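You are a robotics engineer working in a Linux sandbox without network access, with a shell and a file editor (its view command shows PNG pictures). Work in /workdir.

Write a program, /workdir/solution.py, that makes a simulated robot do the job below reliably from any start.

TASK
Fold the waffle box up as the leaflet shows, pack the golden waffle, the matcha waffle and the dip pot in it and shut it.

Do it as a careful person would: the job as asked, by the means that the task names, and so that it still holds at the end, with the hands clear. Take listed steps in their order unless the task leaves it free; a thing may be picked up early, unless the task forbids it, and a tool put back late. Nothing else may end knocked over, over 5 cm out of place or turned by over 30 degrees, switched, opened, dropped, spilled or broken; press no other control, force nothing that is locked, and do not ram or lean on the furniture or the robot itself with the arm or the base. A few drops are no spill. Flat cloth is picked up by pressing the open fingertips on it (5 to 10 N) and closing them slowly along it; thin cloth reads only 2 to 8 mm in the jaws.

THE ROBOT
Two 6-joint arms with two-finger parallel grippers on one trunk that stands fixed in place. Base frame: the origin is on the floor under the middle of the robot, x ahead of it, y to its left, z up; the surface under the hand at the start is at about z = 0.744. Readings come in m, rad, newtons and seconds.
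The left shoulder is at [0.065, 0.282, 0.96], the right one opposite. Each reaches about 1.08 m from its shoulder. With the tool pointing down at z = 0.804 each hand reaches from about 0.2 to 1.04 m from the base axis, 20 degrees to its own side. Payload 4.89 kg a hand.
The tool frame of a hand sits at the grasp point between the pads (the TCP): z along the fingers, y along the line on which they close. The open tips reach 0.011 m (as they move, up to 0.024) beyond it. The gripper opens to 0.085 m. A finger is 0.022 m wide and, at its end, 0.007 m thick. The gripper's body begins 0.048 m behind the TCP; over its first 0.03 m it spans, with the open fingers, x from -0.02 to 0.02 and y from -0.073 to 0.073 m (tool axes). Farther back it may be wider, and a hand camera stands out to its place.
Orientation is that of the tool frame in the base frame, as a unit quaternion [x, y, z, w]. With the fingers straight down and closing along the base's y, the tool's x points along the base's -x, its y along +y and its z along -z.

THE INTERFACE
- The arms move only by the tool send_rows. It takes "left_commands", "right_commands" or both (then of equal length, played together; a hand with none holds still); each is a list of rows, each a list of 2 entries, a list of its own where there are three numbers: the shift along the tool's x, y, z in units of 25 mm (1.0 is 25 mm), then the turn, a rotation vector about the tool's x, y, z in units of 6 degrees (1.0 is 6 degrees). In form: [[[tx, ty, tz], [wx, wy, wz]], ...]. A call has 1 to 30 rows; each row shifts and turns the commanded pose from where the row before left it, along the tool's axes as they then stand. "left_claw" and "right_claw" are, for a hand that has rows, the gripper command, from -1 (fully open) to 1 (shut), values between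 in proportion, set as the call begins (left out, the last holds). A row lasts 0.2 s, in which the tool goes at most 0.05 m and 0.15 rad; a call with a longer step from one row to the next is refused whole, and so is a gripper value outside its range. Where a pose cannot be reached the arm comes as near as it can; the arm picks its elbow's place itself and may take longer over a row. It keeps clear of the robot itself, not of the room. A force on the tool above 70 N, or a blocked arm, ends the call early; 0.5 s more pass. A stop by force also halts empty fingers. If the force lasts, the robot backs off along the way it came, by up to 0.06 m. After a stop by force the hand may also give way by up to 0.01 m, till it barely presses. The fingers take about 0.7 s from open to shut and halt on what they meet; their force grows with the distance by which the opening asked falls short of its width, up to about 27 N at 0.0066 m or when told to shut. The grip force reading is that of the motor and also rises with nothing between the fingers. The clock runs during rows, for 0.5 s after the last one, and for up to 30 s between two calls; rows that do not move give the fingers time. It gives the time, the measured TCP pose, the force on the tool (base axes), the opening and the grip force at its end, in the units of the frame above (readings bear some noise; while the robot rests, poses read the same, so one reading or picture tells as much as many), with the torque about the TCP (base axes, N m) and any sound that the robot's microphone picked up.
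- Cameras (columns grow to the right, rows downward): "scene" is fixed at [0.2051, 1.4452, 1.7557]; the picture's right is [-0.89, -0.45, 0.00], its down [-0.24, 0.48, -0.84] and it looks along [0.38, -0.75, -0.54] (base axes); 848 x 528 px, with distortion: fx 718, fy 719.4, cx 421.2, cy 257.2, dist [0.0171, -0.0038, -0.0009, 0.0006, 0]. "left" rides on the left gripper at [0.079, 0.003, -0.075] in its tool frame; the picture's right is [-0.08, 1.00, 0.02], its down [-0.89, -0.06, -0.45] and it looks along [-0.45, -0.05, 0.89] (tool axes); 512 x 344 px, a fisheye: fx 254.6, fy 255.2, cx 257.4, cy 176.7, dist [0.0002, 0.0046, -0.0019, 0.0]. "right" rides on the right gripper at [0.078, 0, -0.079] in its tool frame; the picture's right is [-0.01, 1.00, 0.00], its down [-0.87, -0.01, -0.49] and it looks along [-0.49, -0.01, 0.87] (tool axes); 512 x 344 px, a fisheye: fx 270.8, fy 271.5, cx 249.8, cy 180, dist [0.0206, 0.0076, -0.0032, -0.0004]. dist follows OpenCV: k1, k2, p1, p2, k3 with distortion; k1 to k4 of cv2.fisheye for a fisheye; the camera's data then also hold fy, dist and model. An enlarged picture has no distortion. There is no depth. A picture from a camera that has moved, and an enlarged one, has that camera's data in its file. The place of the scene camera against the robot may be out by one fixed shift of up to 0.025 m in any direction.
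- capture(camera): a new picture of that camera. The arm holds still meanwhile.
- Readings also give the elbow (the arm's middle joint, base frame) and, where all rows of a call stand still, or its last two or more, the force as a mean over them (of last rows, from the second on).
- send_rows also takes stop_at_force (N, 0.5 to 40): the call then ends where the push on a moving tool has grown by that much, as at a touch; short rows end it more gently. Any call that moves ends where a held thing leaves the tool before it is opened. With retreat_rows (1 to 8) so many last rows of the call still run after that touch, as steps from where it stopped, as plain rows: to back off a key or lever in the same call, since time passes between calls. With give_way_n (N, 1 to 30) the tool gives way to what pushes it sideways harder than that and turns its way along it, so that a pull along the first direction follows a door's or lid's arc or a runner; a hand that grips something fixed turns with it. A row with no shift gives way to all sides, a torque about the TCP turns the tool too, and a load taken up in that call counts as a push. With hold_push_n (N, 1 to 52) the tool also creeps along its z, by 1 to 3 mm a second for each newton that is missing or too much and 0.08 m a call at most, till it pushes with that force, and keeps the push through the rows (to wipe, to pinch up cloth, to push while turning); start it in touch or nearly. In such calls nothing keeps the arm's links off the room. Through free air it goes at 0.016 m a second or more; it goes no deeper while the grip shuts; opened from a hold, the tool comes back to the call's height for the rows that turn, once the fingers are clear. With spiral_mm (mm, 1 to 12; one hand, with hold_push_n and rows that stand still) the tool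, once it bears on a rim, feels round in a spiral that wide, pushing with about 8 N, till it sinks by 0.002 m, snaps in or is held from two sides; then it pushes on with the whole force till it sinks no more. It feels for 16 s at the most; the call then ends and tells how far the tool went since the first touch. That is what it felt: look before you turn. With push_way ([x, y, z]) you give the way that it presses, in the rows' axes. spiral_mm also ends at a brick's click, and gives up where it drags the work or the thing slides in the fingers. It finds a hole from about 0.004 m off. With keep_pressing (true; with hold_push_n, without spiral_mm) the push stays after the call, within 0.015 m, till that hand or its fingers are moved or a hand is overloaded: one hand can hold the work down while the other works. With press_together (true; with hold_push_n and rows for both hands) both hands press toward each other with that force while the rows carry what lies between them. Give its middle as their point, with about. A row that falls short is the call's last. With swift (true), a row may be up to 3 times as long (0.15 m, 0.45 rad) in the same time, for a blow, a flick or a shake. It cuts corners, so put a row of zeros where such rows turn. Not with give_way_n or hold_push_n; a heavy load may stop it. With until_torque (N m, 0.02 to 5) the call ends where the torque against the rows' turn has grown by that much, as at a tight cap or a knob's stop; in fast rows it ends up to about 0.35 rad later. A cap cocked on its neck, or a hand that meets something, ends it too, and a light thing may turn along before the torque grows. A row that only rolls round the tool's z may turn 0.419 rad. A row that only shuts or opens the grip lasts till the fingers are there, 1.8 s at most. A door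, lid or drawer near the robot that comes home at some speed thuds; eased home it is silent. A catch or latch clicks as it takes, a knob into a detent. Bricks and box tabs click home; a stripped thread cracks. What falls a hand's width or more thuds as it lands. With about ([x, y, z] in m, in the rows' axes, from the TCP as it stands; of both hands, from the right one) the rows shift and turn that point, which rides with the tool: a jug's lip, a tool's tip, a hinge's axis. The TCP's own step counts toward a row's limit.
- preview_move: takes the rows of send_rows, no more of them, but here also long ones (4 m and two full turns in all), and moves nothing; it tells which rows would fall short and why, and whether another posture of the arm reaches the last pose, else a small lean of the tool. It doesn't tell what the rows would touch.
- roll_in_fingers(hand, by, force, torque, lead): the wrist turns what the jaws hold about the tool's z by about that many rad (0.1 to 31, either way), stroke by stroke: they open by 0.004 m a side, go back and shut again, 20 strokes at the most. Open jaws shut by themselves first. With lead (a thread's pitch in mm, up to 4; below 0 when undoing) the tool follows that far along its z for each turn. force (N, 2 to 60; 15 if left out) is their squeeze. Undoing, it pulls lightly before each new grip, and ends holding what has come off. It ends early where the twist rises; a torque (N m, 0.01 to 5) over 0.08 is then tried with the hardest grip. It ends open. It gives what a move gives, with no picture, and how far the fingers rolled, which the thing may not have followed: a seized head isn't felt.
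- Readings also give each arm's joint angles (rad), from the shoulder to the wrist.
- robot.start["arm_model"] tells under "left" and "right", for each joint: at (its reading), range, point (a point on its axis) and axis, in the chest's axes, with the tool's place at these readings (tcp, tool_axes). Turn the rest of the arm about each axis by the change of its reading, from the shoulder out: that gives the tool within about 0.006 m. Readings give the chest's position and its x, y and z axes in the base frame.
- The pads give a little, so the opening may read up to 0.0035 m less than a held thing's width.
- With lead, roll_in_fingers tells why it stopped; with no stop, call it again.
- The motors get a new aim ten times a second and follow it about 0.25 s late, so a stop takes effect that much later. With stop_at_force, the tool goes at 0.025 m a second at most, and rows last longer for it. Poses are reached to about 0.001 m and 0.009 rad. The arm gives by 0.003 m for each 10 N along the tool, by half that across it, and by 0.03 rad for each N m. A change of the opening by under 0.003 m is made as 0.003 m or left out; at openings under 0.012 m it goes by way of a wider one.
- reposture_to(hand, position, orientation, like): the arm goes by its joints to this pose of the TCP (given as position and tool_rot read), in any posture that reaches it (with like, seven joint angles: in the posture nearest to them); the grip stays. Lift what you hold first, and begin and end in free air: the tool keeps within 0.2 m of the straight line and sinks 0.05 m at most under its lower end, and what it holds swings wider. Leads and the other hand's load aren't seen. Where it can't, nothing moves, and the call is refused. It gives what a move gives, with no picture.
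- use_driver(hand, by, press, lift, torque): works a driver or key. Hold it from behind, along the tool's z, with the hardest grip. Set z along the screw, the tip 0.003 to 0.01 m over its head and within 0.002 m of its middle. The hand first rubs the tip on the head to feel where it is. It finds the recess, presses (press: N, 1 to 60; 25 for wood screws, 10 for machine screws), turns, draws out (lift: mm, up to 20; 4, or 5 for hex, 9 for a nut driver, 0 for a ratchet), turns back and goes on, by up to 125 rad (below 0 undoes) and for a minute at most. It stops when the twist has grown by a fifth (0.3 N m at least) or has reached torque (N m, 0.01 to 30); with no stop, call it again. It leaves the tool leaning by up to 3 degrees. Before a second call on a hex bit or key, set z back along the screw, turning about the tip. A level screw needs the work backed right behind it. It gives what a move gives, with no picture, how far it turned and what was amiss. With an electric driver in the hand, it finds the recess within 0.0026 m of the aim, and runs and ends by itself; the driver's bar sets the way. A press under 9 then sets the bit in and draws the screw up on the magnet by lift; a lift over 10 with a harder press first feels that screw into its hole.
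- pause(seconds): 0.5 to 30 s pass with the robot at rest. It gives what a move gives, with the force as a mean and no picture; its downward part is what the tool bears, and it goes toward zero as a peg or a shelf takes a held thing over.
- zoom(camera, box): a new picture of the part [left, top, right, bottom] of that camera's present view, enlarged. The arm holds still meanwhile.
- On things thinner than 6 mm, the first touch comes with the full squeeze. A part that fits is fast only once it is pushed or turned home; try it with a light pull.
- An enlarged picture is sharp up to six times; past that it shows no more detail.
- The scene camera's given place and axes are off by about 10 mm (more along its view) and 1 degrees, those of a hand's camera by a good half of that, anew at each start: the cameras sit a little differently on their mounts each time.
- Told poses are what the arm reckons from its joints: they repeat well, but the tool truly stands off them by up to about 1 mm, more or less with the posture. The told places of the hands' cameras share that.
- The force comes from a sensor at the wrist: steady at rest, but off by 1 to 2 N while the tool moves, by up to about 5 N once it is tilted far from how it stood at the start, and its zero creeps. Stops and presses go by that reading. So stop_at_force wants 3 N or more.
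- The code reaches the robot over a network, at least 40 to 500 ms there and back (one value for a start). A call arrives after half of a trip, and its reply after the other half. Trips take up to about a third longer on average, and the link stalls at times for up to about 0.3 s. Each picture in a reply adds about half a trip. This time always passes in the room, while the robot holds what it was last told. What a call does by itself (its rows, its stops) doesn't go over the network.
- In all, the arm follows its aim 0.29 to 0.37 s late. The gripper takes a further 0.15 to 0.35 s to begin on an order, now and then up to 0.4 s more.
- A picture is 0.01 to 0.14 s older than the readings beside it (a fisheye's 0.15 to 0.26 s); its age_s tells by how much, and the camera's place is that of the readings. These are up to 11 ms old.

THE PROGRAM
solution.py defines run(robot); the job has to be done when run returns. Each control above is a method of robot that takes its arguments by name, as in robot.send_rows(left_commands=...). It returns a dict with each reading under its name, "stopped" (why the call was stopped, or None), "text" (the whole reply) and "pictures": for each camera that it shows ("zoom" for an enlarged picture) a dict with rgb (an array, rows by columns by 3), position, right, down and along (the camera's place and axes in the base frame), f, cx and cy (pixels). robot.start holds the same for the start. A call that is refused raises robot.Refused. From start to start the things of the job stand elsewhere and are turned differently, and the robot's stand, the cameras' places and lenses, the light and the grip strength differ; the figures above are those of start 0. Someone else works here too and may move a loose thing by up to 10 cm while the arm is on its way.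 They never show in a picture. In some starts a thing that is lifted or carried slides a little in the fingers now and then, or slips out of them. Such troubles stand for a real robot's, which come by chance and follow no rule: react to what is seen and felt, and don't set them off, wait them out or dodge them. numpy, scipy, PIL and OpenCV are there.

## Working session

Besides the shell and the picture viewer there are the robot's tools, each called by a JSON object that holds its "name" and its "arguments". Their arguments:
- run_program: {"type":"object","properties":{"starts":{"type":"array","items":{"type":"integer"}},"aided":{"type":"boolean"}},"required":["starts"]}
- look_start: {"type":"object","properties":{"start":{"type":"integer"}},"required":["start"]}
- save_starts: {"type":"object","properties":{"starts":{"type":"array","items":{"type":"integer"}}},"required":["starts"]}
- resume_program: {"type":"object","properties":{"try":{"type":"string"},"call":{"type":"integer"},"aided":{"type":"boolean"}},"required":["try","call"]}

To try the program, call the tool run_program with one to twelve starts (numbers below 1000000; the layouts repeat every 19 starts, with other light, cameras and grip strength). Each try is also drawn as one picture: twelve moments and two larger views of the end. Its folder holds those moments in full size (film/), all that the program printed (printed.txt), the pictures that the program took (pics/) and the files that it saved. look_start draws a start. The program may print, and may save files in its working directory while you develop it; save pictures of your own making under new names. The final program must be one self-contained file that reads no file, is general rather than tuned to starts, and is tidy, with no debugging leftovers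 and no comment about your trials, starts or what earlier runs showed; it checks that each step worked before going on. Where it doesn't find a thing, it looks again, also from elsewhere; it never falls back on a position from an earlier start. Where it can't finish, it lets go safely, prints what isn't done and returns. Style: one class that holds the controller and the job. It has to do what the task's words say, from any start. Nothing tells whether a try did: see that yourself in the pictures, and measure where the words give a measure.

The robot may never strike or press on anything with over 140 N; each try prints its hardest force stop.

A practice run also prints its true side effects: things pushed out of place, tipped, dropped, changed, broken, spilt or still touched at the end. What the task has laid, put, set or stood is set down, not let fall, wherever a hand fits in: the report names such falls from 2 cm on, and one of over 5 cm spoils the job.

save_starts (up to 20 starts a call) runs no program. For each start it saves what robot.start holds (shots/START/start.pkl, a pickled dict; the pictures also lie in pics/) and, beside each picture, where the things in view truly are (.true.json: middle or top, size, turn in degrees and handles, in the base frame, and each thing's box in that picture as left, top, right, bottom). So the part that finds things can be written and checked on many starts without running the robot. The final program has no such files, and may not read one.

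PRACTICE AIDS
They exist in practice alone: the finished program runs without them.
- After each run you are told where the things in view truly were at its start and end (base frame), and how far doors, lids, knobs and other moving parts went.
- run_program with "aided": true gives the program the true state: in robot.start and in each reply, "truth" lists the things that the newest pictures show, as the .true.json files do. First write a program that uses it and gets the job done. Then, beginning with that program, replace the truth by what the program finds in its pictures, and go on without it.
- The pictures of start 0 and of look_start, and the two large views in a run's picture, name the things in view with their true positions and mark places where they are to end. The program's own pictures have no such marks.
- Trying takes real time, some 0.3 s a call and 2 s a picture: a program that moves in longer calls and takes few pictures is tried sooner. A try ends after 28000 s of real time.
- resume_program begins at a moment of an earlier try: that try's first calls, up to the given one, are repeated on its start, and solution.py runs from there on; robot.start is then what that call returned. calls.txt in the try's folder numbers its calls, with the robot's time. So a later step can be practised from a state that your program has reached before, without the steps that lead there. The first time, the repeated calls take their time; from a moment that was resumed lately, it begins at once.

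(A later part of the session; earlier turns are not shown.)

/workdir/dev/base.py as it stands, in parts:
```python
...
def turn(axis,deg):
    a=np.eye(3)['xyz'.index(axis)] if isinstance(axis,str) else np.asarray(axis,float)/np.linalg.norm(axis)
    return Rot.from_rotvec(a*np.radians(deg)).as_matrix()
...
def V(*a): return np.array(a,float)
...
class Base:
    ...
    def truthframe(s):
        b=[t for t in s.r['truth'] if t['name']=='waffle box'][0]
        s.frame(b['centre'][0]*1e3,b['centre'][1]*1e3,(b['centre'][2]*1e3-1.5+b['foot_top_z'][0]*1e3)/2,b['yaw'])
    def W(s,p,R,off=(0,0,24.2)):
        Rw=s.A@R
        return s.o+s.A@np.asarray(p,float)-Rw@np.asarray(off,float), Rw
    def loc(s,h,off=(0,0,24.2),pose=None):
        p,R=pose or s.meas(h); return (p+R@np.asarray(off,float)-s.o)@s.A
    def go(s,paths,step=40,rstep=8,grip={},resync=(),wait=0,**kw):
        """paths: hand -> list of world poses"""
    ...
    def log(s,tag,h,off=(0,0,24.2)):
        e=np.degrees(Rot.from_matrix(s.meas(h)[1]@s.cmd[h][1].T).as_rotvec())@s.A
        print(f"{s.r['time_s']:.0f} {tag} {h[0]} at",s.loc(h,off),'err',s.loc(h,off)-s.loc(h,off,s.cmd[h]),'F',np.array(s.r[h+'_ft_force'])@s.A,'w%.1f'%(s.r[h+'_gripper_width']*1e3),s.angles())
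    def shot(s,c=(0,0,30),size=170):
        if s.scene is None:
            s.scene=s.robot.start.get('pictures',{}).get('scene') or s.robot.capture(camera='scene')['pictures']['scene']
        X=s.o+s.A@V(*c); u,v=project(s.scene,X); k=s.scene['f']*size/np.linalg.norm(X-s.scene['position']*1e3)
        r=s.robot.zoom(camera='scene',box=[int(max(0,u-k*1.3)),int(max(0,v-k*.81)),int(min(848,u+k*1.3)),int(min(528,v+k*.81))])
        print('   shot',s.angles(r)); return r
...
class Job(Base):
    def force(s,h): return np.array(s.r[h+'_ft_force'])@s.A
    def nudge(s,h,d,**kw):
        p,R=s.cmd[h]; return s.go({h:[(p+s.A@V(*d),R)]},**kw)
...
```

```bash
cd /workdir && cat dev/e1.py dev/e2.py dev/r.py; cat last.sh sheet.py dry.py; sed -n 75,130p runs/022_start9/calls.txt | cut -c1-200
```

```text
L,R='left','right'
RF=turn('z',-90)@DOWN; RFR=turn('z',90)@DOWN
def part1(s):
    RH=turn('x',40)@RFR
    s.go({R:[s.W((0,-30,90),RH)],L:[s.W((-160,50,90),RF)]},grip={L:40,R:0})
    s.press(R,(0,-30),RH)
    for sx in (-1,1):
        arc=s.fold(L,(sx*91.5,40),(sx,0),52,120,RF)
        s.go({L:[arc(a,44) for a in [105,90,75,60,45]]+[s.W((sx*140,40,70),RF)]})
        s.go({L:[s.cmd[L]]*3+[s.W((sx*140,40,30),RF)]},grip={L:0})
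        s.crease(L,s.H,V(sx,0,0),RF,60,150)
        s.go({L:[s.W((sx*110,40,90),RF),s.W((-100,110,90),RF) if sx>0 else s.W((100,50,90),RF)]})
    for sx in (-1,1): s.ear(L,sx,1,RF)
    s.release(R)
    RH=turn('z',-80)@turn('x',40)@RFR
    s.go({R:[s.W((0,-20,90),RH)]})
    s.press(R,(-10,-20),RH)
    s.ear(L,1,-1,turn('z',-130)@DOWN)
    s.go({L:[s.W((100,110,110),RF)]})
    s.release(R)
    LH=turn('x',-30)@RF
    s.go({R:[s.W((-100,-120,100),RFR)],L:[s.W((0,40,100),LH)]})
    s.press(L,(0,40),LH)
    s.ear(R,-1,-1,RFR)
    s.go({R:[s.W((0,-160,100),DOWN)]},grip={R:40})
    s.shot()
L,R='left','right'
RF=turn('z',-90)@DOWN; RFR=turn('z',90)@DOWN
d=lambda x:V(0,-np.cos(np.radians(x)),np.sin(np.radians(x)))
def chain(a,th,r,b=None):
    b=th/2 if b is None else b
    return V(0,-76.5,1.5)+53.1*d(a)+6.7*d(a+b)+r*d(a+th)+1.5*d(a+th-90)
def front(s,h):
    def A(p,tilt,w=45): return s.W(p,turn('x',tilt)@DOWN,(0,-w/2,tiplen(w)))
    def C(a,th,tilt,r=40): return s.W(chain(a,th,r,th*.45),turn('x',tilt)@RFR,(-11*np.clip((180-tilt-a-th)/12,-1,1),0,24.2))
    off=(0,-22.5,tiplen(45))
    e=s.engage(h,V(0,-187.7,0),V(0,-1,0),turn('x',6)@DOWN,45); print(e)
    s.go({h:[A(V(0,y,z)+e,t) for y,z,t in [(-184,6,14),(-183,12,24),(-181,19,36),(-178,25,48),(-172,29,55),(-160,32,55)]]+[A(chain(a,t,33),55) for a,t in [(25,28),(45,28),(60,30),(72,30)]]},wait=1); s.log('c2',h,off)
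    if 'FW' not in s.angles() and 'dry' not in s.r: return
    s.go({h:[A((0,-130,55),55),A((0,-165,45),55),A((0,-205,45),55)]})
    def C(a,th,tilt,r=40): return s.W(chain(a,th,r,th*.45),turn('x',tilt)@RFR,(-11,0,24.2))
    def D(a,th,tilt,r): return s.W(chain(a,th,r,th*.45),turn('x',tilt)@RFR,(11,0,24.2))
    s.go({h:[s.W((0,-200,50),turn('x',50)@RFR),C(20,15,50)]},grip={h:0},wait=1); s.log('rel',h)
    s.go({h:[C(33,18,50,45),C(50,24,42,45),C(62,32,34,45),C(70,42,26,45)]},wait=1); s.log('b1',h)
    s.go({h:[C(76,57,18,45),C(81,75,10,45)]},wait=1); s.log('b2',h)
    s.go({h:[C(84,92,4,45)]},wait=1); s.log('b3',h)
    s.shot((0,-70,40),110)
    for a,t,r in ((85,105,24),(86,120,25),(86,135,26),(87,150,27),(88,165,28),(88,175,30)):
        s.go({h:[D(a,t,4,r)]},step=5,wait=1); s.log('c%d'%t,h)
        if s.force(h)[2]>35: break
    s.shot((0,-70,40),110)
    s.robot.pause(seconds=8)
    s.go({h:[D(86,130,4,25),C(84,92,4),C(70,75,15),C(50,65,30),C(40,50,40),s.W((0,-170,80),turn('x',45)@RFR)]},wait=1); s.log('back',h)
    s.shot((0,-70,40),110)
def straddle(s,h):
    def A(p,tilt,w): return s.W(p,turn('x',tilt)@DOWN,(0,-w/2,tiplen(w)))
    s.go({h:[A((0,-170,60),50,45),A((0,-150,35),50,45)]},grip={h:45})
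    off=(0,-22.5,tiplen(45))
    s.go({h:[A((0,-105,35),50,45),A((0,-92,40),50,45),A((0,-79,42),50,45)]},step=10,wait=1); s.log('s1',h,off)
    s.go({h:[A((0,-79,42),30,45)]},wait=1); s.log('s2',h,off)
    s.go({h:[A((0,-79,42),15,45)]},wait=1); s.log('s3',h,off)
    s.shot((0,-70,40),110)
    for z,t,w in ((38,10,37),(32,5,28),(25,0,19),(20,0,12)):
        s.go({h:[A((0,-78.5,z),t,w)]},grip={h:w},wait=4); s.log('p%d'%w,h,(0,-w/2,tiplen(w)))
        if s.force(h)[2]>30: return
    s.shot((0,-70,40),110)
    s.go({h:[A((0,-78,20),0,9.7)]},grip={h:0},wait=4); s.log('pinch',h)
    s.go({h:[A((0,-78,20),0,9.7)]},grip={h:s.r[h+'_gripper_width']*1e3+20},wait=4); s.log('open',h)
    s.nudge(h,(0,0,90)); s.log('up',h)
    s.shot((0,-70,40),110)
def run(robot):
    s=Job(robot); s.truthframe(); h=R
    s.log('start',h)
    for i in range(7):
        s.nudge(h,(0,0,-5),wait=1); s.log('dn',h)
        if s.force(h)[2]>55 or s.loc(h)[2]<8: break
    s.go({h:[s.cmd[h]]},wait=5); s.log('w',h)
    s.nudge(h,(0,0,s.force(h)[2]/1.8))
    s.go({h:[s.cmd[h]]},grip={h:30},wait=4); s.log('open',h)
    s.nudge(h,(0,0,90)); s.log('up',h)
#!/bin/bash
d=$(ls -d runs/* | sort -V | tail -1); echo $d; cat $(find $d -name log.txt) ; ls $d/pics/*.png | xargs -n1 basename | tr '\n' ' '
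import sys,glob,cv2,numpy as np,re,os
# usage: sheet.py [run|-] [cols] [width] [from:to]
a=sys.argv[1:]+['-','3','560',':'][len(sys.argv)-1:]
d=sorted(glob.glob('runs/*'),key=lambda x:int(x[5:].split('_')[0]))[-1] if a[0]=='-' else glob.glob('runs/%s*'%a[0])[0]
fs=[f for f in sorted(glob.glob(d+'/pics/*.png'),key=lambda x:int(os.path.basename(x).split('_')[0])) if '/000_' not in f]
fs=eval('fs[%s]'%a[3]) if ':' in a[3] else [fs[int(i)] for i in a[3].split(',')]
c=int(a[1]);w=int(a[2]);h=w*527//848
ims=[]
for f in fs:
    im=cv2.imread(f);k=min(w/im.shape[1],h/im.shape[0]);im=cv2.resize(im,None,fx=k,fy=k,interpolation=cv2.INTER_AREA)[:h,:w]
    o=np.zeros((h,w,3),np.uint8);o[:im.shape[0],:im.shape[1]]=im
    cv2.putText(o,os.path.basename(f).split('_')[0],(5,20),0,.6,(0,255,255),2);ims.append(o)
while len(ims)%c: ims.append(ims[0]*0)
cv2.imwrite('tmp/sheet.png',np.vstack([np.hstack(ims[i:i+c]) for i in range(0,len(ims),c)]))
import sys,pickle,json,numpy as np,os
from scipy.spatial.transform import Rotation as Rot
class Dry:
    def __init__(s,i):
        s.start=pickle.load(open(f'/workdir/shots/{i}/start.pkl','rb'))
        T={}
        for c in ['scene','left','right']:
            for t in json.load(open(f'/workdir/shots/{i}/pics/000_{c}.true.json'))['things']: T[t['name']]=t
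        s.start['truth']=list(T.values()); s.start['dry']=1; s.r=dict(s.start)
    def send_rows(s,**k):
        r=dict(s.r)
        for h in ('left','right'):
            if h+'_commands' in k:
                p=np.array(r[h+'_position']); R=Rot.from_quat(r[h+'_tool_rot'])
                for t,w in k[h+'_commands']:
                    p=p+R.apply(t)*.025; R=R*Rot.from_rotvec(np.radians(6)*np.array(w))
                r[h+'_position']=p; r[h+'_tool_rot']=R.as_quat(); n=len(k[h+'_commands'])
                if h+'_claw' in k: r[h+'_gripper_width']=(1-k[h+'_claw'])*.0425
        r['time_s']+=n*.2+.8; s.r=r; return r
    def pause(s,seconds): s.r['time_s']+=seconds; return s.r
    def zoom(s,**k): return s.r
    def capture(s,**k): return s.r
os.chdir('/workdir/tmp'); g={}; exec(open('/workdir/solution.py').read(),g); g['run'](Dry(int(sys.argv[1])))
L=open('log.txt').read().split('\n')
for i,l in enumerate(L):
    if '!!' in l: print(l,' before:',next((x[:30] for x in L[i:] if '!!' not in x),''))
print(L[-2][:40])
75 186.3 s pause
76 188.3 s send_rows
77 191.5 s send_rows
78 191.6 s zoom
79 193.1 s send_rows
80 194.9 s send_rows
81 196.9 s send_rows
82 200.6 s send_rows
83 202.2 s send_rows
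84 205.8 s send_rows
85 208.0 s send_rows
86 209.6 s send_rows
87 210.8 s send_rows
88 211.0 s capture
89 211.2 s zoom
90 212.7 s send_rows
91 214.1 s send_rows
92 215.5 s send_rows
93 216.9 s send_rows
94 218.3 s send_rows
95 219.8 s send_rows
96 219.9 s zoom
97 228.6 s pause
98 231.7 s send_rows
99 231.8 s zoom
100 235.3 s send_rows
101 238.1 s send_rows
102 239.7 s send_rows
103 241.4 s send_rows
104 241.6 s zoom
105 243.5 s send_rows
106 245.3 s send_rows
107 247.0 s send_rows
108 248.8 s send_rows
109 248.9 s zoom
110 251.4 s send_rows
111 254.5 s send_rows
112 255.9 s send_rows
113 256.0 s zoom
```

```bash
cd /workdir && cat runs/022_start9/*/log.txt runs/022_start9/log.txt 2>/dev/null | cut -c1-220; ls runs/022_start9 runs/022_start9/pics; python3 sheet.py 022 3 560; cat shots/9/pics/000_scene.true.json | head -c 5000
```

```text
195 table r at [  -0.  -193.6   -0.7] err [-0.   0.1  1.8] F [0.  0.  2.2] w44.8 box[0.  0.  1.2] y20 t0 LBE=84 RBE=84.6 LS=84.4 RS=84.3 LFE=84.4 RFE=84.1
197 edge r at [   0.3 -187.3   -1. ] err [ 0.3 -3.1  0.7] F [ 0.2 -7.2  1.5] w45.6 box[0.  0.  1.2] y20 t0 LBE=84 RBE=84.6 LS=84.4 RS=84.3 LFE=84.4 RFE=84.1
[-0.   0.4 -1.4]
201 c2 r at [  0.3 -88.2  91.3] err [ 0.3 -0.3  0. ] F [-0.5 -2.2 -0.1] w45.1 box[0.  0.  1.2] y21 t0 IW=9.4 WT=7.2 LBE=84 RBE=84.6 FW=76.9 LS=84.4 RS=83.7 LFE=87.6 RFE=87.4
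206 rel r at [   0.2 -173.1   36.6] err [ 0.2 -0.1  0.7] F [-1.5 -0.4  0.9] w0.0 box[0.  0.  1.2] y21 t0 IW=4.9 LBE=84 RBE=84.6 WT=1.8 FW=35.7 LS=84.4 RS=83.7 LFE=84.4 RFE=84.1
208 b1 r at [  0.2 -89.2  95.9] err [0.2 0.  0.3] F [-0.9 -1.1  0.9] w0.0 box[0.  0.  1.2] y21 t0 IW=8 WT=5.8 LBE=84 RBE=84.6 FW=83.6 LS=84.4 RS=83.2 LFE=88.6 RFE=88.5
210 b2 r at [  1.  -53.   78.6] err [ 1.  -0.7  0.8] F [ 0.3 -3.8  2.1] w0.0 box[0.  0.  1.2] y21 t0 IW=17.4 WT=37.2 LBE=84.1 RBE=84.6 FW=90.9 RFE=94.6 LFE=96.2 LS=84.4 RS=83.1
211 b3 r at [  0.8 -44.9  66. ] err [ 0.8 -0.6  2.4] F [ 0.5 -3.   3.1] w0.0 box[0.  0.  1.2] y21 t0 IW=17.3 WT=58.2 LBE=84.1 FW=91 RBE=84.6 RFE=97.4 LFE=98 LS=84.4 RS=83.9
   shot box[0.  0.  1.2] y21 t0 IW=17.3 WT=58.3 LBE=84.1 FW=91 RBE=84.6 RFE=97.5 LFE=98 LS=84.4 RS=83.9
213 c105 r at [  0.7 -42.1  59.9] err [ 0.7 -0.4  2.5] F [-0.4 -3.2  5.1] w0.0 box[0.  0.  1.2] y21 t0 IW=20.2 WT=63.4 FW=91.1 LBE=84.1 RBE=84.6 RFE=98.4 LFE=98.5 LS=84.4 RS=84.4
214 c120 r at [  0.7 -41.9  57.5] err [ 0.7 -0.9  7.6] F [-0.4 -2.9 12.5] w0.0 box[0.  0.  1.2] y21 t0 IW=26.1 WT=63.4 FW=91 LBE=83.9 RBE=84.6 RFE=98.2 LFE=98.3 LS=84.6 RS=84.6
216 c135 r at [  0.9 -43.3  52.5] err [ 0.9 -0.2  9.5] F [-3.7 -2.2 16.2] w0.0 box[0.  0.  1.2] y21 t0 IW=55.4 WT=54.4 FW=90.9 LBE=83.9 RBE=84.6 RFE=96.1 LFE=96 LS=84.8 RS=84.9
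217 c150 r at [  1.4 -44.9  43.6] err [1.4 1.4 7.3] F [ 0.   2.3 12. ] w0.0 box[0.  0.  1.2] y21 t0 IW=79.3 WT=55.9 FW=89.9 LBE=83.8 RBE=84.6 RFE=92.3 LFE=92.3 LS=85.6 RS=85.7
218 c165 r at [  1.1 -48.2  37. ] err [1.1 3.2 6. ] F [-0.6  4.6  9.3] w0.0 box[0.  0.  1.2] y21 t0 WT=58.3 IW=92.1 FW=88.3 LBE=83.4 RBE=84.6 RFE=89.4 LFE=89.4 LS=86.3 RS=86.3
220 c175 r at [  1.  -51.9  32.9] err [1.  3.8 5.6] F [0.8 6.  7.9] w0.0 box[0.  0.  1.2] y21 t0 WT=61.6 IW=101.7 FW=88.9 LBE=83.4 RBE=84.6 RFE=89.5 LFE=89.5 LS=87.1 RS=87.1
   shot box[0.  0.  1.2] y21 t0 WT=61.9 IW=102.1 FW=89 LBE=83.4 RBE=84.6 RFE=89.5 LFE=89.5 LS=87.1 RS=87.1
232 back r at [   0.2 -170.2   80.1] err [ 0.2 -0.2  0.1] F [-2.1  0.4  0.7] w0.0 box[0.  0.  1.2] y21 t0 LBE=83.4 RBE=84.6 WT=36.6 IW=61 LS=87.7 RS=87.7 FW=51.5 LFE=85.5 RFE=85.5
   shot box[0.  0.  1.2] y21 t0 LBE=83.4 RBE=84.6 WT=36.6 IW=61 LS=87.7 RS=87.7 FW=51.5 LFE=85.5 RFE=85.5
238 s1 r at [  0.2 -80.4  42.7] err [ 0.2 -1.4  0.7] F [-3.3 -2.5  1. ] w44.8 box[0.  0.  1.2] y21 t0 WT=36.6 IW=61 FW=86.3 LBE=83.4 RBE=84.6 LFE=89.2 RFE=89.2 LS=86.9 RS=87
240 s2 r at [  0.4 -79.5  42.6] err [ 0.4 -0.5  0.6] F [-1.6 -1.9 -0.6] w44.8 box[0.  0.  1.2] y21 t0 WT=36.6 IW=61 FW=87.8 LBE=83.4 RBE=84.6 LFE=89.4 RFE=89.4 LS=86.9 RS=87
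241 s3 r at [  0.6 -79.3  42.8] err [ 0.6 -0.3  0.8] F [-1.8 -2.5  1.6] w44.8 box[0.  0.  1.2] y21 t0 WT=36.9 IW=61.7 FW=88.8 LBE=83.4 RBE=84.6 LFE=89.5 RFE=89.5 LS=86.9 RS=87
   shot box[0.  0.  1.2] y21 t0 WT=36.9 IW=61.7 FW=88.8 LBE=83.4 RBE=84.6 LFE=89.5 RFE=89.5 LS=86.9 RS=87
244 p37 r at [  0.1 -79.   39.2] err [ 0.1 -0.5  1.2] F [ 1.7 -1.5  2.7] w36.0 box[0.  0.  1.2] y21 t0 WT=42.4 IW=71.5 FW=90 LBE=83.4 RBE=84.6 LFE=90 RFE=89.9 LS=87 RS=87.1
245 p28 r at [ -0.1 -79.3  34.1] err [-0.1 -0.8  2.1] F [-0.2 -1.   4.5] w26.9 box[0.  0.  1.2] y21 t0 WT=49 IW=88.1 FW=90.4 LBE=83.4 RBE=84.6 LFE=91.1 RFE=91 LS=87 RS=87.1
   >> ['stopped in row 4 (right hand): the held thing left the tool; the commanded pose is now the measured one']
247 p19 r at [  0.2 -78.6  28.3] err [0. 0. 0.] F [-1.5 -0.6  4.1] w19.2 box[0.  0.  1.2] y21 t0 WT=58.3 IW=100.5 FW=90.1 LBE=83.4 LFE=91.2 RBE=84.6 RFE=91.2 LS=87.2 RS=87.2
249 p12 r at [  1.1 -78.5  23.9] err [1.1 0.  3.9] F [-0.2 -1.8  8.8] w13.1 box[0.  0.  1.2] y21 t0 WT=62.8 IW=109.8 FW=89.6 LFE=89.7 RFE=89.7 LBE=83.4 RBE=84.6 LS=87.8 RS=87.8
   shot box[0.  0.  1.2] y21 t0 WT=62.8 IW=109.8 FW=89.6 LFE=89.7 RFE=89.7 LBE=83.4 RBE=84.6 LS=87.8 RS=87.8
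251 pinch r at [  2.  -73.3  22.7] err [ 2.  -0.2  2.4] F [-1.7 -1.7  6.5] w9.1 box[1.3 0.6 1.2] y20 t0 WT=63.5 IW=116.3 FW=90.3 LFE=89.8 LBE=83.4 RFE=89.8 RBE=84.6 LS=88.1 RS=88.1
254 open r at [  1.8 -73.1  23.7] err [1.8 0.  3.4] F [0.2 1.  2.3] w28.8 box[1.3 0.6 1.2] y20 t0 WT=56.3 IW=103.3 FW=88.7 LFE=89.5 LBE=83.4 RFE=89.5 RBE=84.6 LS=88 RS=88
   !! reach,gap,q6 margins [  9.2  47.7 161.3]
256 up r at [ -0.1 -73.2 110.2] err [-0.1 -0.1 -0.1] F [ 0.1 -0.9 -0.2] w28.8 box[ 1.5 -1.6  1.2] y20 t0 LBE=83.4 RBE=84.5 IW=67.5 WT=36.6 LS=88 RS=88 FW=51.7 LFE=85.8 RFE=85.8
   shot box[ 1.5 -1.6  1.2] y20 t0 LBE=83.4 RBE=84.5 IW=67.5 WT=36.6 LS=88 RS=88 FW=51.7 LFE=85.8 RFE=85.8
runs/022_start9:
calls.txt
film
film.png
log.txt
pics
printed.txt
solution.py

runs/022_start9/pics:
104_zoom.json
104_zoom.png
115_scene.json
115_scene.png
116_zoom.json
116_zoom.png
123_zoom.json
123_zoom.png
127_zoom.json
127_zoom.png
133_zoom.json
133_zoom.png
138_zoom.json
138_zoom.png
143_zoom.json
143_zoom.png
{"time_s": 0.0, "things": [{"name": "waffle box", "centre": [0.703, 0.255, 0.742], "size": [0.183, 0.153, 0.003], "yaw": 20.0, "tilt": 0, "foot_top_z": [0.741, 0.744], "box": [311, 213, 422, 278]}, {"name": "golden waffle", "centre": [1.013, -0.119, 0.751], "size": [0.104, 0.049, 0.021], "yaw": -70.0, "tilt": 0, "foot_top_z": [0.741, 0.762], "box": [489, 445, 548, 530]}, {"name": "waffle box inside", "top": [0.703, 0.257, 0.744], "size": [0.156, 0.116], "yaw": 20.0}, {"name": "matcha waffle", "centre": [0.846, -0.094, 0.751], "size": [0.104, 0.049, 0.021], "yaw": 73.0, "tilt": 0, "foot_top_z": [0.741, 0.762], "box": [355, 399, 427, 477]}, {"name": "dip pot", "centre": [0.951, 0.035, 0.752], "size": [0.05, 0.05, 0.023], "yaw": 44.0, "tilt": 0, "foot_top_z": [0.741, 0.764], "box": [470, 354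, 505, 389]}, {"name": "waffle box left lid wing", "centre": [0.532, 0.41, 0.742], "handles": [[0.512, 0.416, 0.742]], "moves": "turns", "axis": [-0.35, 0.94, 0.0], "pivot": [0.552, 0.414, 0.742], "now": 0.0, "shut_open": [90.0, 0.0], "box": [290, 157, 314, 198]}, {"name": "waffle box left back ear", "centre": [0.557, 0.311, 0.742], "handles": [[0.559, 0.336, 0.742]], "moves": "turns", "axis": [0.94, 0.35, 0.0], "pivot": [0.566, 0.283, 0.742], "now": 0.0, "shut_open": [90.0, 0.0], "box": [283, 198, 310, 221]}, {"name": "waffle box lid", "centre": [0.634, 0.444, 0.742], "moves": "turns", "axis": [0.94, 0.35, 0.0], "pivot": [0.658, 0.377, 0.742], "now": 0.0, "shut_open": [90.0, 0.0], "box": [313, 152, 406, 200]}, {"name": "waffle box back wall", "centre": [0.667, 0.352, 0.742], "moves": "turns", "axis": [0.94, 0.35, 0.0], "pivot": [0.677, 0.327, 0.742], "now": -0.0, "shut_open": [90.0, 0.0], "box": [311, 195, 411, 218]}, {"name": "waffle box left side", "centre": [0.592, 0.215, 0.742], "moves": "turns", "axis": [-0.35, 0.94, 0.0], "pivot": [0.617, 0.224, 0.742], "now": -0.0, "shut_open": [90.0, 0.0], "box": [280, 219, 311, 280]}, {"name": "waffle box lid flap", "centre": [0.601, 0.532, 0.742], "handles": [[0.596, 0.546, 0.742]], "moves": "turns", "axis": [0.94, 0.35, 0.0], "pivot": [0.609, 0.511, 0.742], "now": 0.0, "shut_open": [90.0, 0.0], "box": [316, 140, 395, 155]}, {"name": "waffle box right lid wing", "centre": [0.733, 0.484, 0.742], "handles": [[0.744, 0.502, 0.742]], "moves": "turns", "axis": [0.35, -0.94, 0.0], "pivot": [0.715, 0.474, 0.742], "now": 0.0, "shut_open": [90.0, 0.0], "box": [399, 153, 425, 194]}, {"name": "waffle box right back ear", "centre": [0.778, 0.392, 0.742], "handles": [[0.767, 0.412, 0.742]], "moves": "turns", "axis": [0.94, 0.35, 0.0], "pivot":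 [0.789, 0.365, 0.742], "now": 0.0, "shut_open": [90.0, 0.0], "box": [409, 193, 439, 214]}, {"name": "waffle box right side", "centre": [0.814, 0.296, 0.742], "moves": "turns", "axis": [0.35, -0.94, 0.0], "pivot": [0.789, 0.287, 0.742], "now": -0.0, "shut_open": [90.0, 0.0], "box": [411, 212, 452, 272]}, {"name": "waffle box left front ear", "centre": [0.628, 0.118, 0.742], "handles": [[0.646, 0.101, 0.742]], "moves": "turns", "axis": [-0.94, -0.35, 0.0], "pivot": [0.617, 0.146, 0.742], "now": -0.0, "shut_open": [90.0, 0.0], "box": [280, 277, 310, 307]}, {"name": "waffle box front wall", "centre": [0.739, 0.158, 0.742], "moves": "turns", "axis": [-0.94, -0.35, 0.0], "pivot": [0.73, 0.184, 0.742], "now": -0.0, "shut_open": [90.0, 0.0], "box": [311, 272, 427, 304]}]}
```

View /workdir/tmp/sheet.png

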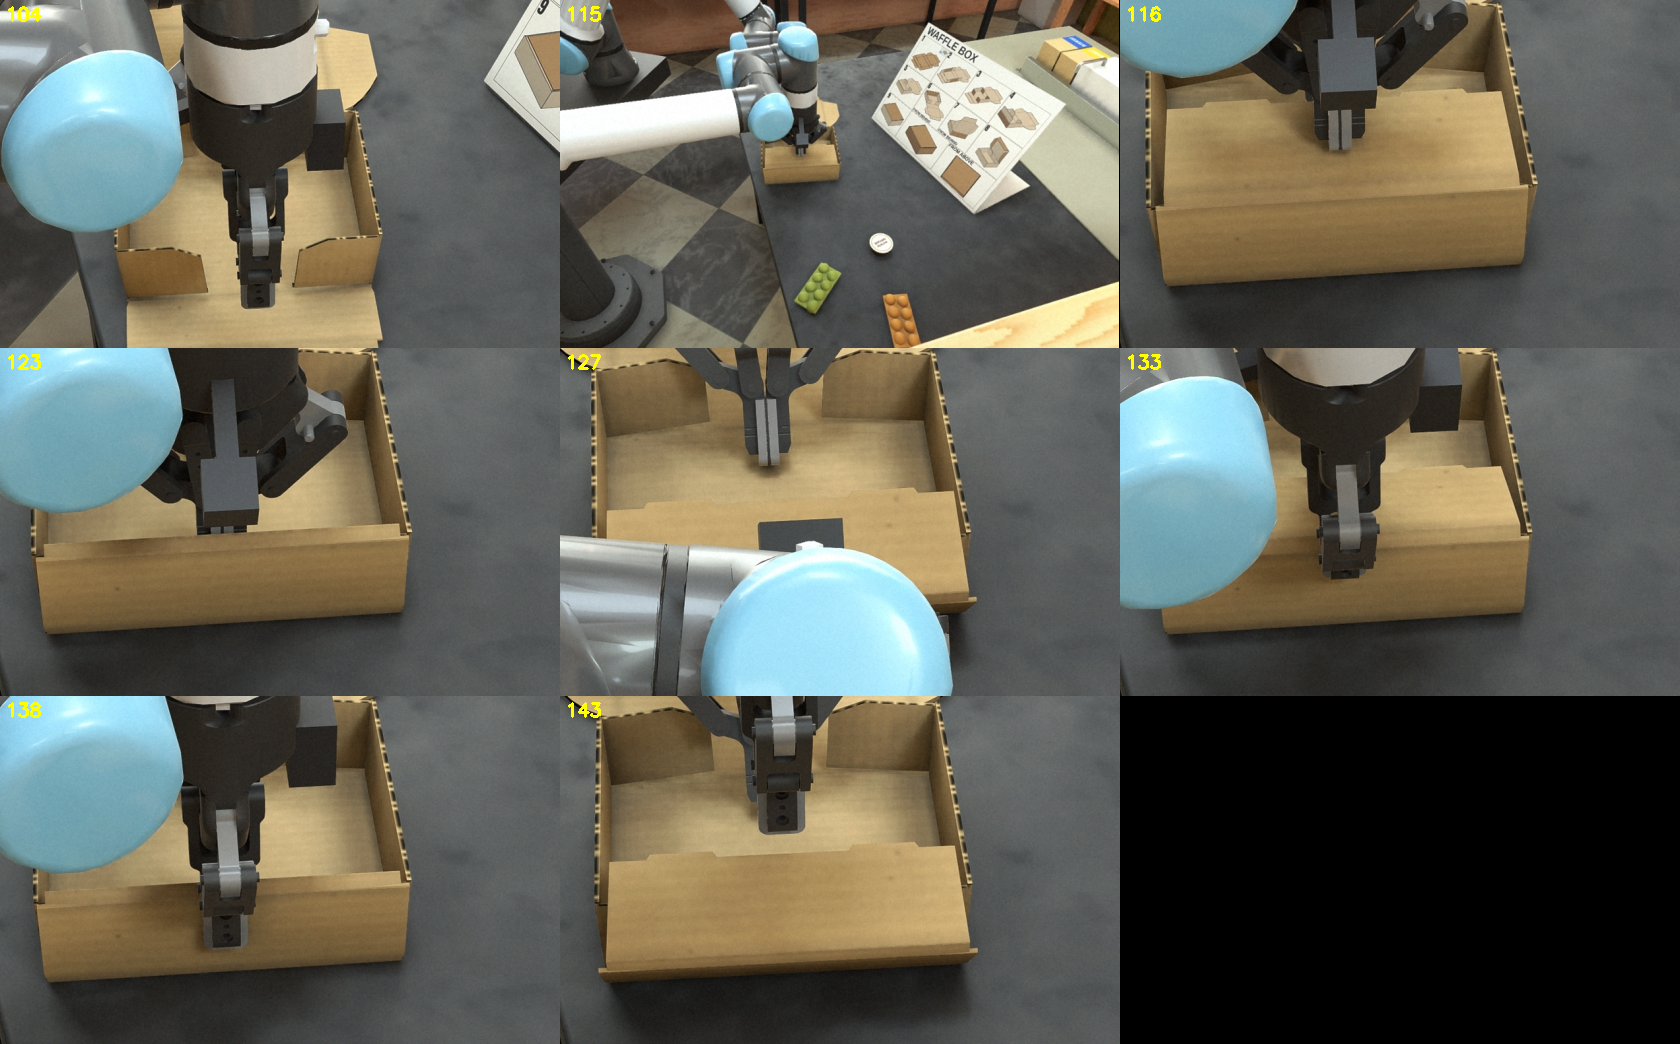

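View /workdir/start0/pics/000_scene.png

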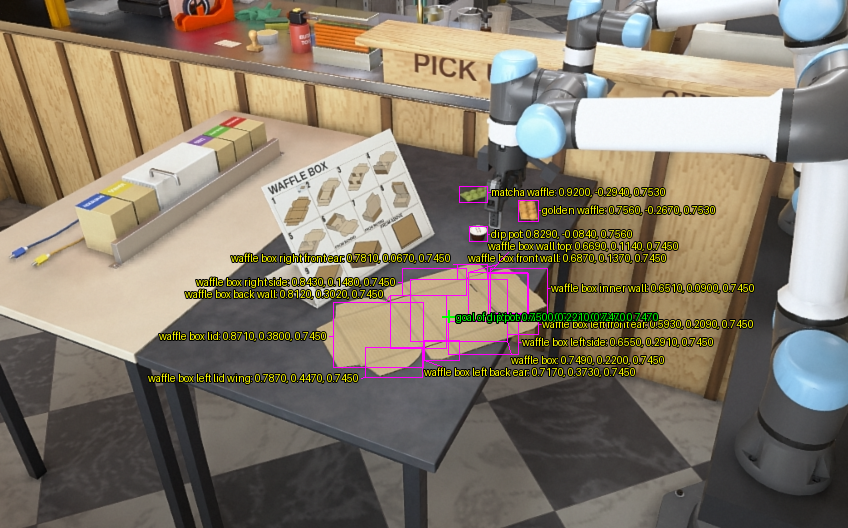

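```bash
cd /workdir && cat > dev/r.py <<'E'
def run(robot):
    s=Job(robot); s.truthframe(); h=R
    s.log('start',h)
    for d in [(0,-3,-3),(0,-3,-3),(0,-3,-3),(0,-2,-3),(0,-2,-3),(0,-1,-3),(0,-1,-3),(0,0,-3)]:
        s.nudge(h,d,wait=1); s.log('dn',h)
        if s.force(h)[2]>50 or 'click' in s.r['text']: break
    s.shot((0,-70,40),110)
    f=s.force(h)
    s.nudge(h,(0,f[1]/2+10,f[2]/2),wait=1); s.log('off',h)
    s.nudge(h,(0,20,0),wait=1); s.log('off',h)
E
cat dev/base.py dev/e2.py dev/r.py > solution.py
```

```text
(no output)
```

{"name": "resume_program", "arguments": {"try": "022_start9", "call": 95, "aided": true}}

```text
start 9: the program ran to its end; ended at 233 s after 12 calls; force stops 0; side effects: waffle box is still touched; waffle box inner is still touched; picture: runs/024_start9/film.png
truly, at the start (base frame, m): waffle box middle [0.703, 0.255, 0.742], turned 20.0 degrees; golden waffle middle [1.013, -0.119, 0.751], turned -70.0 degrees; waffle box inside top [0.703, 0.257, 0.744], turned 20.0 degrees; matcha waffle middle [0.846, -0.094, 0.751], turned 73.0 degrees; dip pot middle [0.951, 0.035, 0.752], turned 44.0 degrees; waffle box left lid wing middle [0.532, 0.41, 0.742], turned to 0.0 degrees (shut 90.0, open 0.0); waffle box left back ear middle [0.557, 0.311, 0.742], turned to 0.0 degrees (shut 90.0, open 0.0); waffle box lid middle [0.634, 0.444, 0.742], turned to 0.0 degrees (shut 90.0, open 0.0); waffle box back wall middle [0.667, 0.352, 0.742], turned to -0.0 degrees (shut 90.0, open 0.0); waffle box left side middle [0.592, 0.215, 0.742], turned to -0.0 degrees (shut 90.0, open 0.0); waffle box lid flap middle [0.601, 0.532, 0.742], turned to 0.0 degrees (shut 90.0, open 0.0); waffle box right lid wing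 middle [0.733, 0.484, 0.742], turned to 0.0 degrees (shut 90.0, open 0.0); waffle box right back ear middle [0.778, 0.392, 0.742], turned to 0.0 degrees (shut 90.0, open 0.0); waffle box right side middle [0.814, 0.296, 0.742], turned to -0.0 degrees (shut 90.0, open 0.0); waffle box left front ear middle [0.628, 0.118, 0.742], turned to -0.0 degrees (shut 90.0, open 0.0); waffle box front wall middle [0.739, 0.158, 0.742], turned to -0.0 degrees (shut 90.0, open 0.0)
truly, at the end (base frame, m): waffle box middle [0.703, 0.254, 0.742], turned 21.0 degrees; golden waffle middle [1.013, -0.119, 0.751], turned -70.0 degrees; waffle box inside top [0.702, 0.255, 0.744], turned 21.0 degrees; matcha waffle middle [0.846, -0.094, 0.751], turned 73.0 degrees; dip pot middle [0.951, 0.035, 0.752], turned 44.0 degrees; waffle box inner wall middle [0.723, 0.201, 0.783], turned to 82.6 degrees (shut 90.0, open 0.0); waffle box front wall middle [0.731, 0.18, 0.769], turned to 85.1 degrees (shut 90.0, open 0.0); waffle box wall top middle [0.731, 0.18, 0.797], turned to 52.6 degrees (shut 90.0, open 0.0); waffle box back wall middle [0.667, 0.35, 0.742], turned to 0.0 degrees (shut 90.0, open 0.0); waffle box left back ear middle [0.617, 0.303, 0.77], turned to 83.4 degrees (shut 90.0, open 0.0); waffle box right back ear middle [0.735, 0.347, 0.77], turned to 84.6 degrees (shut 90.0, open 0.0); waffle box left front ear middle [0.67, 0.163, 0.77], turned to 89.2 degrees (shut 90.0, open 0.0); waffle box right front ear middle [0.788, 0.207, 0.77], turned to 89.2 degrees (shut 90.0, open 0.0); waffle box left side middle [0.617, 0.221, 0.769], turned to 88.3 degrees (shut 90.0, open 0.0); waffle box right side middle [0.789, 0.286, 0.769], turned to 88.3 degrees (shut 90.0,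 open 0.0); waffle box lid middle [0.632, 0.442, 0.742], turned to -0.0 degrees (shut 90.0, open 0.0)
truly, parts that move: waffle box left lid wing turns from 90 (shut) to 0 (open) degrees: 0 at the start, 0 to 0 on the way, 0 at the end; waffle box left back ear turns from 90 (shut) to 0 (open) degrees: 0 at the start, 0 to 84.1 on the way, 83.4 at the end; waffle box lid turns from 90 (shut) to 0 (open) degrees: 0 at the start, 0 to 0 on the way, -0 at the end; waffle box back wall turns from 90 (shut) to 0 (open) degrees: -0 at the start, -0 to -0 on the way, 0 at the end; waffle box left side turns from 90 (shut) to 0 (open) degrees: -0 at the start, -0 to 88.3 on the way, 88.3 at the end; waffle box lid flap turns from 90 (shut) to 0 (open) degrees: 0 at the start, 0 to 0 on the way, 0 at the end; waffle box right lid wing turns from 90 (shut) to 0 (open) degrees: 0 at the start, 0 to 0 on the way, 0 at the end; waffle box right back ear turns from 90 (shut) to 0 (open) degrees: 0 at the start, 0 to 84.6 on the way, 84.6 at the end
```

```bash
cd /workdir && ./last.sh
```

```text
runs/024_start9
220 start r at [  0.1 -52.1  32.8] err [0. 0. 0.] F [0.9 6.  7.9] w0.0 box[0.  0.  1.2] y21 t0 WT=61.6 IW=101.7 FW=88.9 LBE=83.4 RBE=84.6 RFE=89.5 LFE=89.5 LS=87.1 RS=87.1
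221 dn r at [ -0.3 -55.3  27.7] err [-0.4 -0.3 -2.1] F [1.1 6.7 5.8] w0.0 box[0.  0.  1.2] y21 t0 WT=65.2 IW=108.4 FW=89.6 LBE=83.4 RBE=84.6 LFE=89.8 RFE=89.8 LS=87.6 RS=87.6
222 dn r at [ -0.6 -56.6  25.6] err [-0.7  1.5 -1.2] F [ 2.1 11.1  7.1] w0.0 box[0.  0.  1.2] y21 t0 WT=66.7 IW=109.6 FW=89.8 LBE=83.4 RBE=84.6 LFE=89.8 RFE=89.8 LS=87.9 RS=87.9
223 dn r at [ -0.5 -56.9  25.4] err [-0.6  4.2  1.6] F [ 4.5 18.2 11.4] w0.0 box[0.  0.  1.2] y21 t0 WT=67.6 IW=109.1 FW=89.7 LBE=83.4 RBE=84.6 LFE=89.8 RFE=89.8 LS=88.1 RS=88.1
225 dn r at [ -0.4 -57.3  24.9] err [-0.5  5.7  4.1] F [ 1.2 20.  15.5] w0.0 box[0.  0.  1.2] y21 t0 WT=69.6 IW=107.3 FW=89.7 LBE=83.4 RBE=84.6 LFE=89.6 RFE=89.6 LS=88.2 RS=88.2
226 dn r at [ -0.4 -57.4  24.4] err [-0.5  7.6  6.6] F [ 2.  24.2 20.1] w0.0 box[-0.4 -0.9  1.2] y21 t0 WT=70 IW=107 FW=89.6 LBE=83.4 LFE=89.6 RBE=84.6 RFE=89.6 LS=88.3 RS=88.3
227 dn r at [ -0.5 -57.4  22.3] err [-0.7  8.6  7.5] F [ 1.5 26.6 20.9] w0.0 box[-0.4 -0.9  1.2] y21 t0 WT=70 IW=106.9 FW=89.6 LBE=83.4 LFE=89.6 RFE=89.6 RBE=84.6 LS=88.3 RS=88.3
228 dn r at [ -0.8 -57.6  20.8] err [-0.9  9.4  9. ] F [ 1.6 28.1 23.1] w0.0 box[-0.4 -0.9  1.2] y21 t0 WT=70.1 IW=106.9 FW=89.6 LFE=89.6 LBE=83.4 RFE=89.6 RBE=84.6 LS=88.3 RS=88.3
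230 dn r at [ -0.9 -57.7  18.3] err [-1.   9.3  9.5] F [ 2.  29.2 23.7] w0.0 box[-0.4 -0.9  1.2] y21 t0 IW=106.9 WT=70.1 FW=89.6 LFE=89.6 LBE=83.4 RFE=89.6 RBE=84.6 LS=88.3 RS=88.3
   shot box[-0.4 -0.9  1.2] y21 t0 IW=106.9 WT=70.1 FW=89.6 LFE=89.6 LBE=83.4 RFE=89.6 RBE=84.6 LS=88.3 RS=88.3
232 off r at [ -1.4 -45.7  15.3] err [-1.5 -3.2 -5.4] F [-0.3  2.  -0.2] w0.0 box[-0.4 -0.9  1.2] y21 t0 IW=99.1 WT=61.9 FW=88.5 LBE=83.4 RBE=84.6 LFE=89.5 RFE=89.5 LS=88.3 RS=88.3
233 off r at [ -1.2 -26.6  15.5] err [-1.3 -4.2 -5.2] F [0.2 0.2 1.1] w0.0 box[-0.4 -0.9  1.2] y21 t0 IW=82.7 FW=85.1 WT=52.7 LBE=83.4 RBE=84.6 LFE=89.2 RFE=89.2 LS=88.3 RS=88.3
135_scene.png 136_zoom.png 
```

```bash
cd /workdir && cat > dev/r.py <<'E'
def run(robot):
    s=Job(robot); s.truthframe(); h=R
    s.log('start',h)
    for d in [(0,-3,0),(0,-3,0),(0,-3,0),(0,-3,0),(0,-3,-3),(0,-3,-3),(0,-2,-3),(0,-1,-3),(0,0,-3),(0,0,-3)]:
        s.nudge(h,d,wait=1); s.log('dn',h)
        if s.force(h)[2]>50 or 'click' in s.r['text']: break
    f=s.force(h)
    s.nudge(h,(0,f[1]/2+10,f[2]/2),wait=1); s.log('off',h)
    s.nudge(h,(0,20,0),wait=1); s.log('off',h)
E
cat dev/base.py dev/e2.py dev/r.py > solution.py
```

```text
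(no output)
```

{"name": "resume_program", "arguments": {"try": "022_start9", "call": 95, "aided": true}}

```text
start 9: the program ran to its end; ended at 235 s after 12 calls; force stops 0; side effects: waffle box is still touched; waffle box inner is still touched; picture: runs/025_start9/film.png
truly, at the start (base frame, m): waffle box middle [0.703, 0.255, 0.742], turned 20.0 degrees; golden waffle middle [1.013, -0.119, 0.751], turned -70.0 degrees; waffle box inside top [0.703, 0.257, 0.744], turned 20.0 degrees; matcha waffle middle [0.846, -0.094, 0.751], turned 73.0 degrees; dip pot middle [0.951, 0.035, 0.752], turned 44.0 degrees; waffle box left lid wing middle [0.532, 0.41, 0.742], turned to 0.0 degrees (shut 90.0, open 0.0); waffle box left back ear middle [0.557, 0.311, 0.742], turned to 0.0 degrees (shut 90.0, open 0.0); waffle box lid middle [0.634, 0.444, 0.742], turned to 0.0 degrees (shut 90.0, open 0.0); waffle box back wall middle [0.667, 0.352, 0.742], turned to -0.0 degrees (shut 90.0, open 0.0); waffle box left side middle [0.592, 0.215, 0.742], turned to -0.0 degrees (shut 90.0, open 0.0); waffle box lid flap middle [0.601, 0.532, 0.742], turned to 0.0 degrees (shut 90.0, open 0.0); waffle box right lid wing middle [0.733, 0.484, 0.742], turned to 0.0 degrees (shut 90.0, open 0.0); waffle box right back ear middle [0.778, 0.392, 0.742], turned to 0.0 degrees (shut 90.0, open 0.0); waffle box right side middle [0.814, 0.296, 0.742], turned to -0.0 degrees (shut 90.0, open 0.0); waffle box left front ear middle [0.628, 0.118, 0.742], turned to -0.0 degrees (shut 90.0, open 0.0); waffle box front wall middle [0.739, 0.158, 0.742], turned to -0.0 degrees (shut 90.0, open 0.0)
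truly, at the end (base frame, m): waffle box middle [0.703, 0.252, 0.742], turned 20.0 degrees; golden waffle middle [1.013, -0.119, 0.751], turned -70.0 degrees; matcha waffle middle [0.846, -0.094, 0.751], turned 73.0 degrees; dip pot middle [0.951, 0.035, 0.752], turned 44.0 degrees; waffle box inner wall middle [0.723, 0.199, 0.782], turned to 83.9 degrees (shut 90.0, open 0.0); waffle box wall top middle [0.73, 0.178, 0.797], turned to 52.1 degrees (shut 90.0, open 0.0); waffle box front wall middle [0.73, 0.178, 0.769], turned to 85.3 degrees (shut 90.0, open 0.0); waffle box back wall middle [0.668, 0.348, 0.742], turned to 0.0 degrees (shut 90.0, open 0.0); waffle box left back ear middle [0.618, 0.302, 0.77], turned to 83.4 degrees (shut 90.0, open 0.0); waffle box right back ear middle [0.736, 0.345, 0.77], turned to 84.6 degrees (shut 90.0, open 0.0); waffle box left front ear middle [0.669, 0.161, 0.77], turned to 89.2 degrees (shut 90.0, open 0.0); waffle box right front ear middle [0.788, 0.204, 0.77], turned to 89.2 degrees (shut 90.0, open 0.0); waffle box left side middle [0.617, 0.22, 0.769], turned to 88.2 degrees (shut 90.0, open 0.0); waffle box right side middle [0.79, 0.283, 0.769], turned to 88.3 degrees (shut 90.0, open 0.0); waffle box lid middle [0.634, 0.441, 0.742], turned to -0.0 degrees (shut 90.0, open 0.0); waffle box left lid wing middle [0.532, 0.407, 0.742], turned to 0.0 degrees (shut 90.0, open 0.0)
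truly, parts that move: waffle box left lid wing turns from 90 (shut) to 0 (open) degrees: 0 at the start, 0 to 0 on the way, 0 at the end; waffle box left back ear turns from 90 (shut) to 0 (open) degrees: 0 at the start, 0 to 83.4 on the way, 83.4 at the end; waffle box lid turns from 90 (shut) to 0 (open) degrees: 0 at the start, 0 to 0 on the way, -0 at the end; waffle box back wall turns from 90 (shut) to 0 (open) degrees: -0 at the start, -0 to -0 on the way, 0 at the end; waffle box left side turns from 90 (shut) to 0 (open) degrees: -0 at the start, -0 to 88.3 on the way, 88.2 at the end; waffle box lid flap turns from 90 (shut) to 0 (open) degrees: 0 at the start, 0 to 0 on the way, 0 at the end; waffle box right lid wing turns from 90 (shut) to 0 (open) degrees: 0 at the start, 0 to 0 on the way, 0 at the end; waffle box right back ear turns from 90 (shut) to 0 (open) degrees: 0 at the start, 0 to 84.6 on the way, 84.6 at the end
```

```bash
cd /workdir && ./last.sh
```

```text
runs/025_start9
220 start r at [  0.1 -52.1  32.8] err [0. 0. 0.] F [0.9 6.  7.9] w0.0 box[0.  0.  1.2] y21 t0 WT=61.6 IW=101.7 FW=88.9 LBE=83.4 RBE=84.6 RFE=89.5 LFE=89.5 LS=87.1 RS=87.1
221 dn r at [ -0.1 -55.2  30.4] err [-0.2 -0.1 -2.4] F [1.8 7.4 5.5] w0.0 box[0.  0.  1.2] y21 t0 WT=64.3 IW=107.6 FW=89.5 LBE=83.4 RBE=84.6 RFE=89.7 LFE=89.7 LS=87.6 RS=87.6
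222 dn r at [ -0.2 -56.8  29.7] err [-0.3  1.3 -3.1] F [ 2.6 10.5  4.3] w0.0 box[0.  0.  1.2] y21 t0 WT=65.9 IW=110.1 FW=89.8 LBE=83.4 RBE=84.6 RFE=89.8 LFE=89.8 LS=87.9 RS=87.9
223 dn r at [ -0.2 -57.1  29.7] err [-0.3  4.  -3.1] F [ 4.8 15.8  2.5] w0.0 box[0.  0.  1.2] y21 t0 WT=66 IW=110.3 FW=89.8 LBE=83.4 RBE=84.6 RFE=89.7 LFE=89.7 LS=88.1 RS=88.1
225 dn r at [ -0.5 -58.   29.9] err [-0.6  6.  -2.9] F [ 3.2 21.2  3.7] w0.0 box[-0.4 -0.9  1.2] y20 t0 WT=66 IW=110.4 FW=89.8 LBE=83.4 RBE=84.6 RFE=89.6 LFE=89.6 LS=88.1 RS=88.1
226 dn r at [ -1.2 -58.8  29.9] err [-1.3  8.2  0.1] F [ 4.8 25.7  7.6] w0.0 box[-0.7 -1.9  1.2] y20 t0 WT=66.2 IW=110.4 FW=89.8 LBE=83.4 RBE=84.6 RFE=89.6 LFE=89.6 LS=88.1 RS=88.1
227 dn r at [ -1.  -59.7  29.9] err [-1.1 10.3  3.1] F [ 4.1 30.9 11.6] w0.0 box[-1.1 -2.8  1.2] y20 t0 WT=66.9 IW=109.8 FW=89.7 LBE=83.4 RBE=84.6 RFE=89.6 LFE=89.6 LS=88.1 RS=88.1
228 dn r at [ -1.  -60.2  29.7] err [-1.1 11.9  5.9] F [ 2.5 33.4 16.7] w0.0 box[-1.1 -2.8  1.2] y20 t0 WT=68.7 IW=108.2 FW=89.7 LBE=83.4 RBE=84.6 LFE=89.6 RFE=89.6 LS=88.2 RS=88.2
230 dn r at [ -1.2 -60.3  29.4] err [-1.3 12.8  8.6] F [-1.2 35.1 22. ] w0.0 box[-1.1 -2.8  1.2] y20 t0 WT=70 IW=106.9 FW=89.6 LBE=83.4 RBE=84.6 RFE=89.6 LFE=89.6 LS=88.3 RS=88.3
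231 dn r at [ -1.3 -60.5  29.4] err [-1.4 12.6 11.6] F [ 0.3 35.1 27.6] w0.0 box[-1.1 -2.8  1.2] y20 t0 WT=70.1 IW=106.9 FW=89.6 LBE=83.4 RBE=84.6 LFE=89.6 RFE=89.6 LS=88.3 RS=88.3
232 dn r at [ -1.  -60.6  26.8] err [-1.1 12.4 12. ] F [ 0.9 35.1 27.6] w0.0 box[-1.4 -3.7  1.2] y20 t0 WT=70.2 IW=106.8 FW=89.6 LBE=83.4 RBE=84.6 RFE=89.6 LFE=89.6 LS=88.3 RS=88.3
233 off r at [ -0.5 -49.   23.4] err [-0.6 -3.5 -5.2] F [0.1 1.3 0.6] w0.0 box[-1.4 -3.7  1.2] y20 t0 IW=97.2 WT=60.6 FW=88.3 LBE=83.4 RBE=84.6 RFE=89.5 LFE=89.5 RS=88.3 LS=88.3
234 off r at [ -1.  -29.5  23. ] err [-1.1 -4.  -5.6] F [0.5 0.4 0.9] w0.0 box[-1.1 -2.8  1.2] y20 t0 IW=84 WT=52.1 FW=85.3 LBE=83.4 RBE=84.6 LFE=89.2 RFE=89.2 LS=88.2 RS=88.3ls: cannot access 'runs/025_start9/pics/*.png': No such file or directory
basename: missing operand
Try 'basename --help' for more information.
```

```bash
cd /workdir && cat > dev/r.py <<'E'
def run(robot):
    s=Job(robot); s.truthframe(); h=R
    s.log('start',h)
    s.go({h:[s.W(s.loc(h)+V(0,-3,0),turn('x',-3)@RFR)]},wait=1); s.log('rot',h)
    for d in [(0,-3,0),(0,-3,0),(0,-3,-2),(0,-3,-3),(0,-3,-3),(0,-2,-3),(0,-1,-3),(0,0,-3),(0,0,-3),(0,0,-3)]:
        s.nudge(h,d,wait=1); s.log('dn',h)
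        if s.force(h)[2]>50 or 'click' in s.r['text']: break
    f=s.force(h)
    s.nudge(h,(0,f[1]/2+10,f[2]/2),wait=1); s.log('off',h)
    s.nudge(h,(0,20,0),wait=1); s.log('off',h)
E
cat dev/base.py dev/e2.py dev/r.py > solution.py
```

```text
(no output)
```

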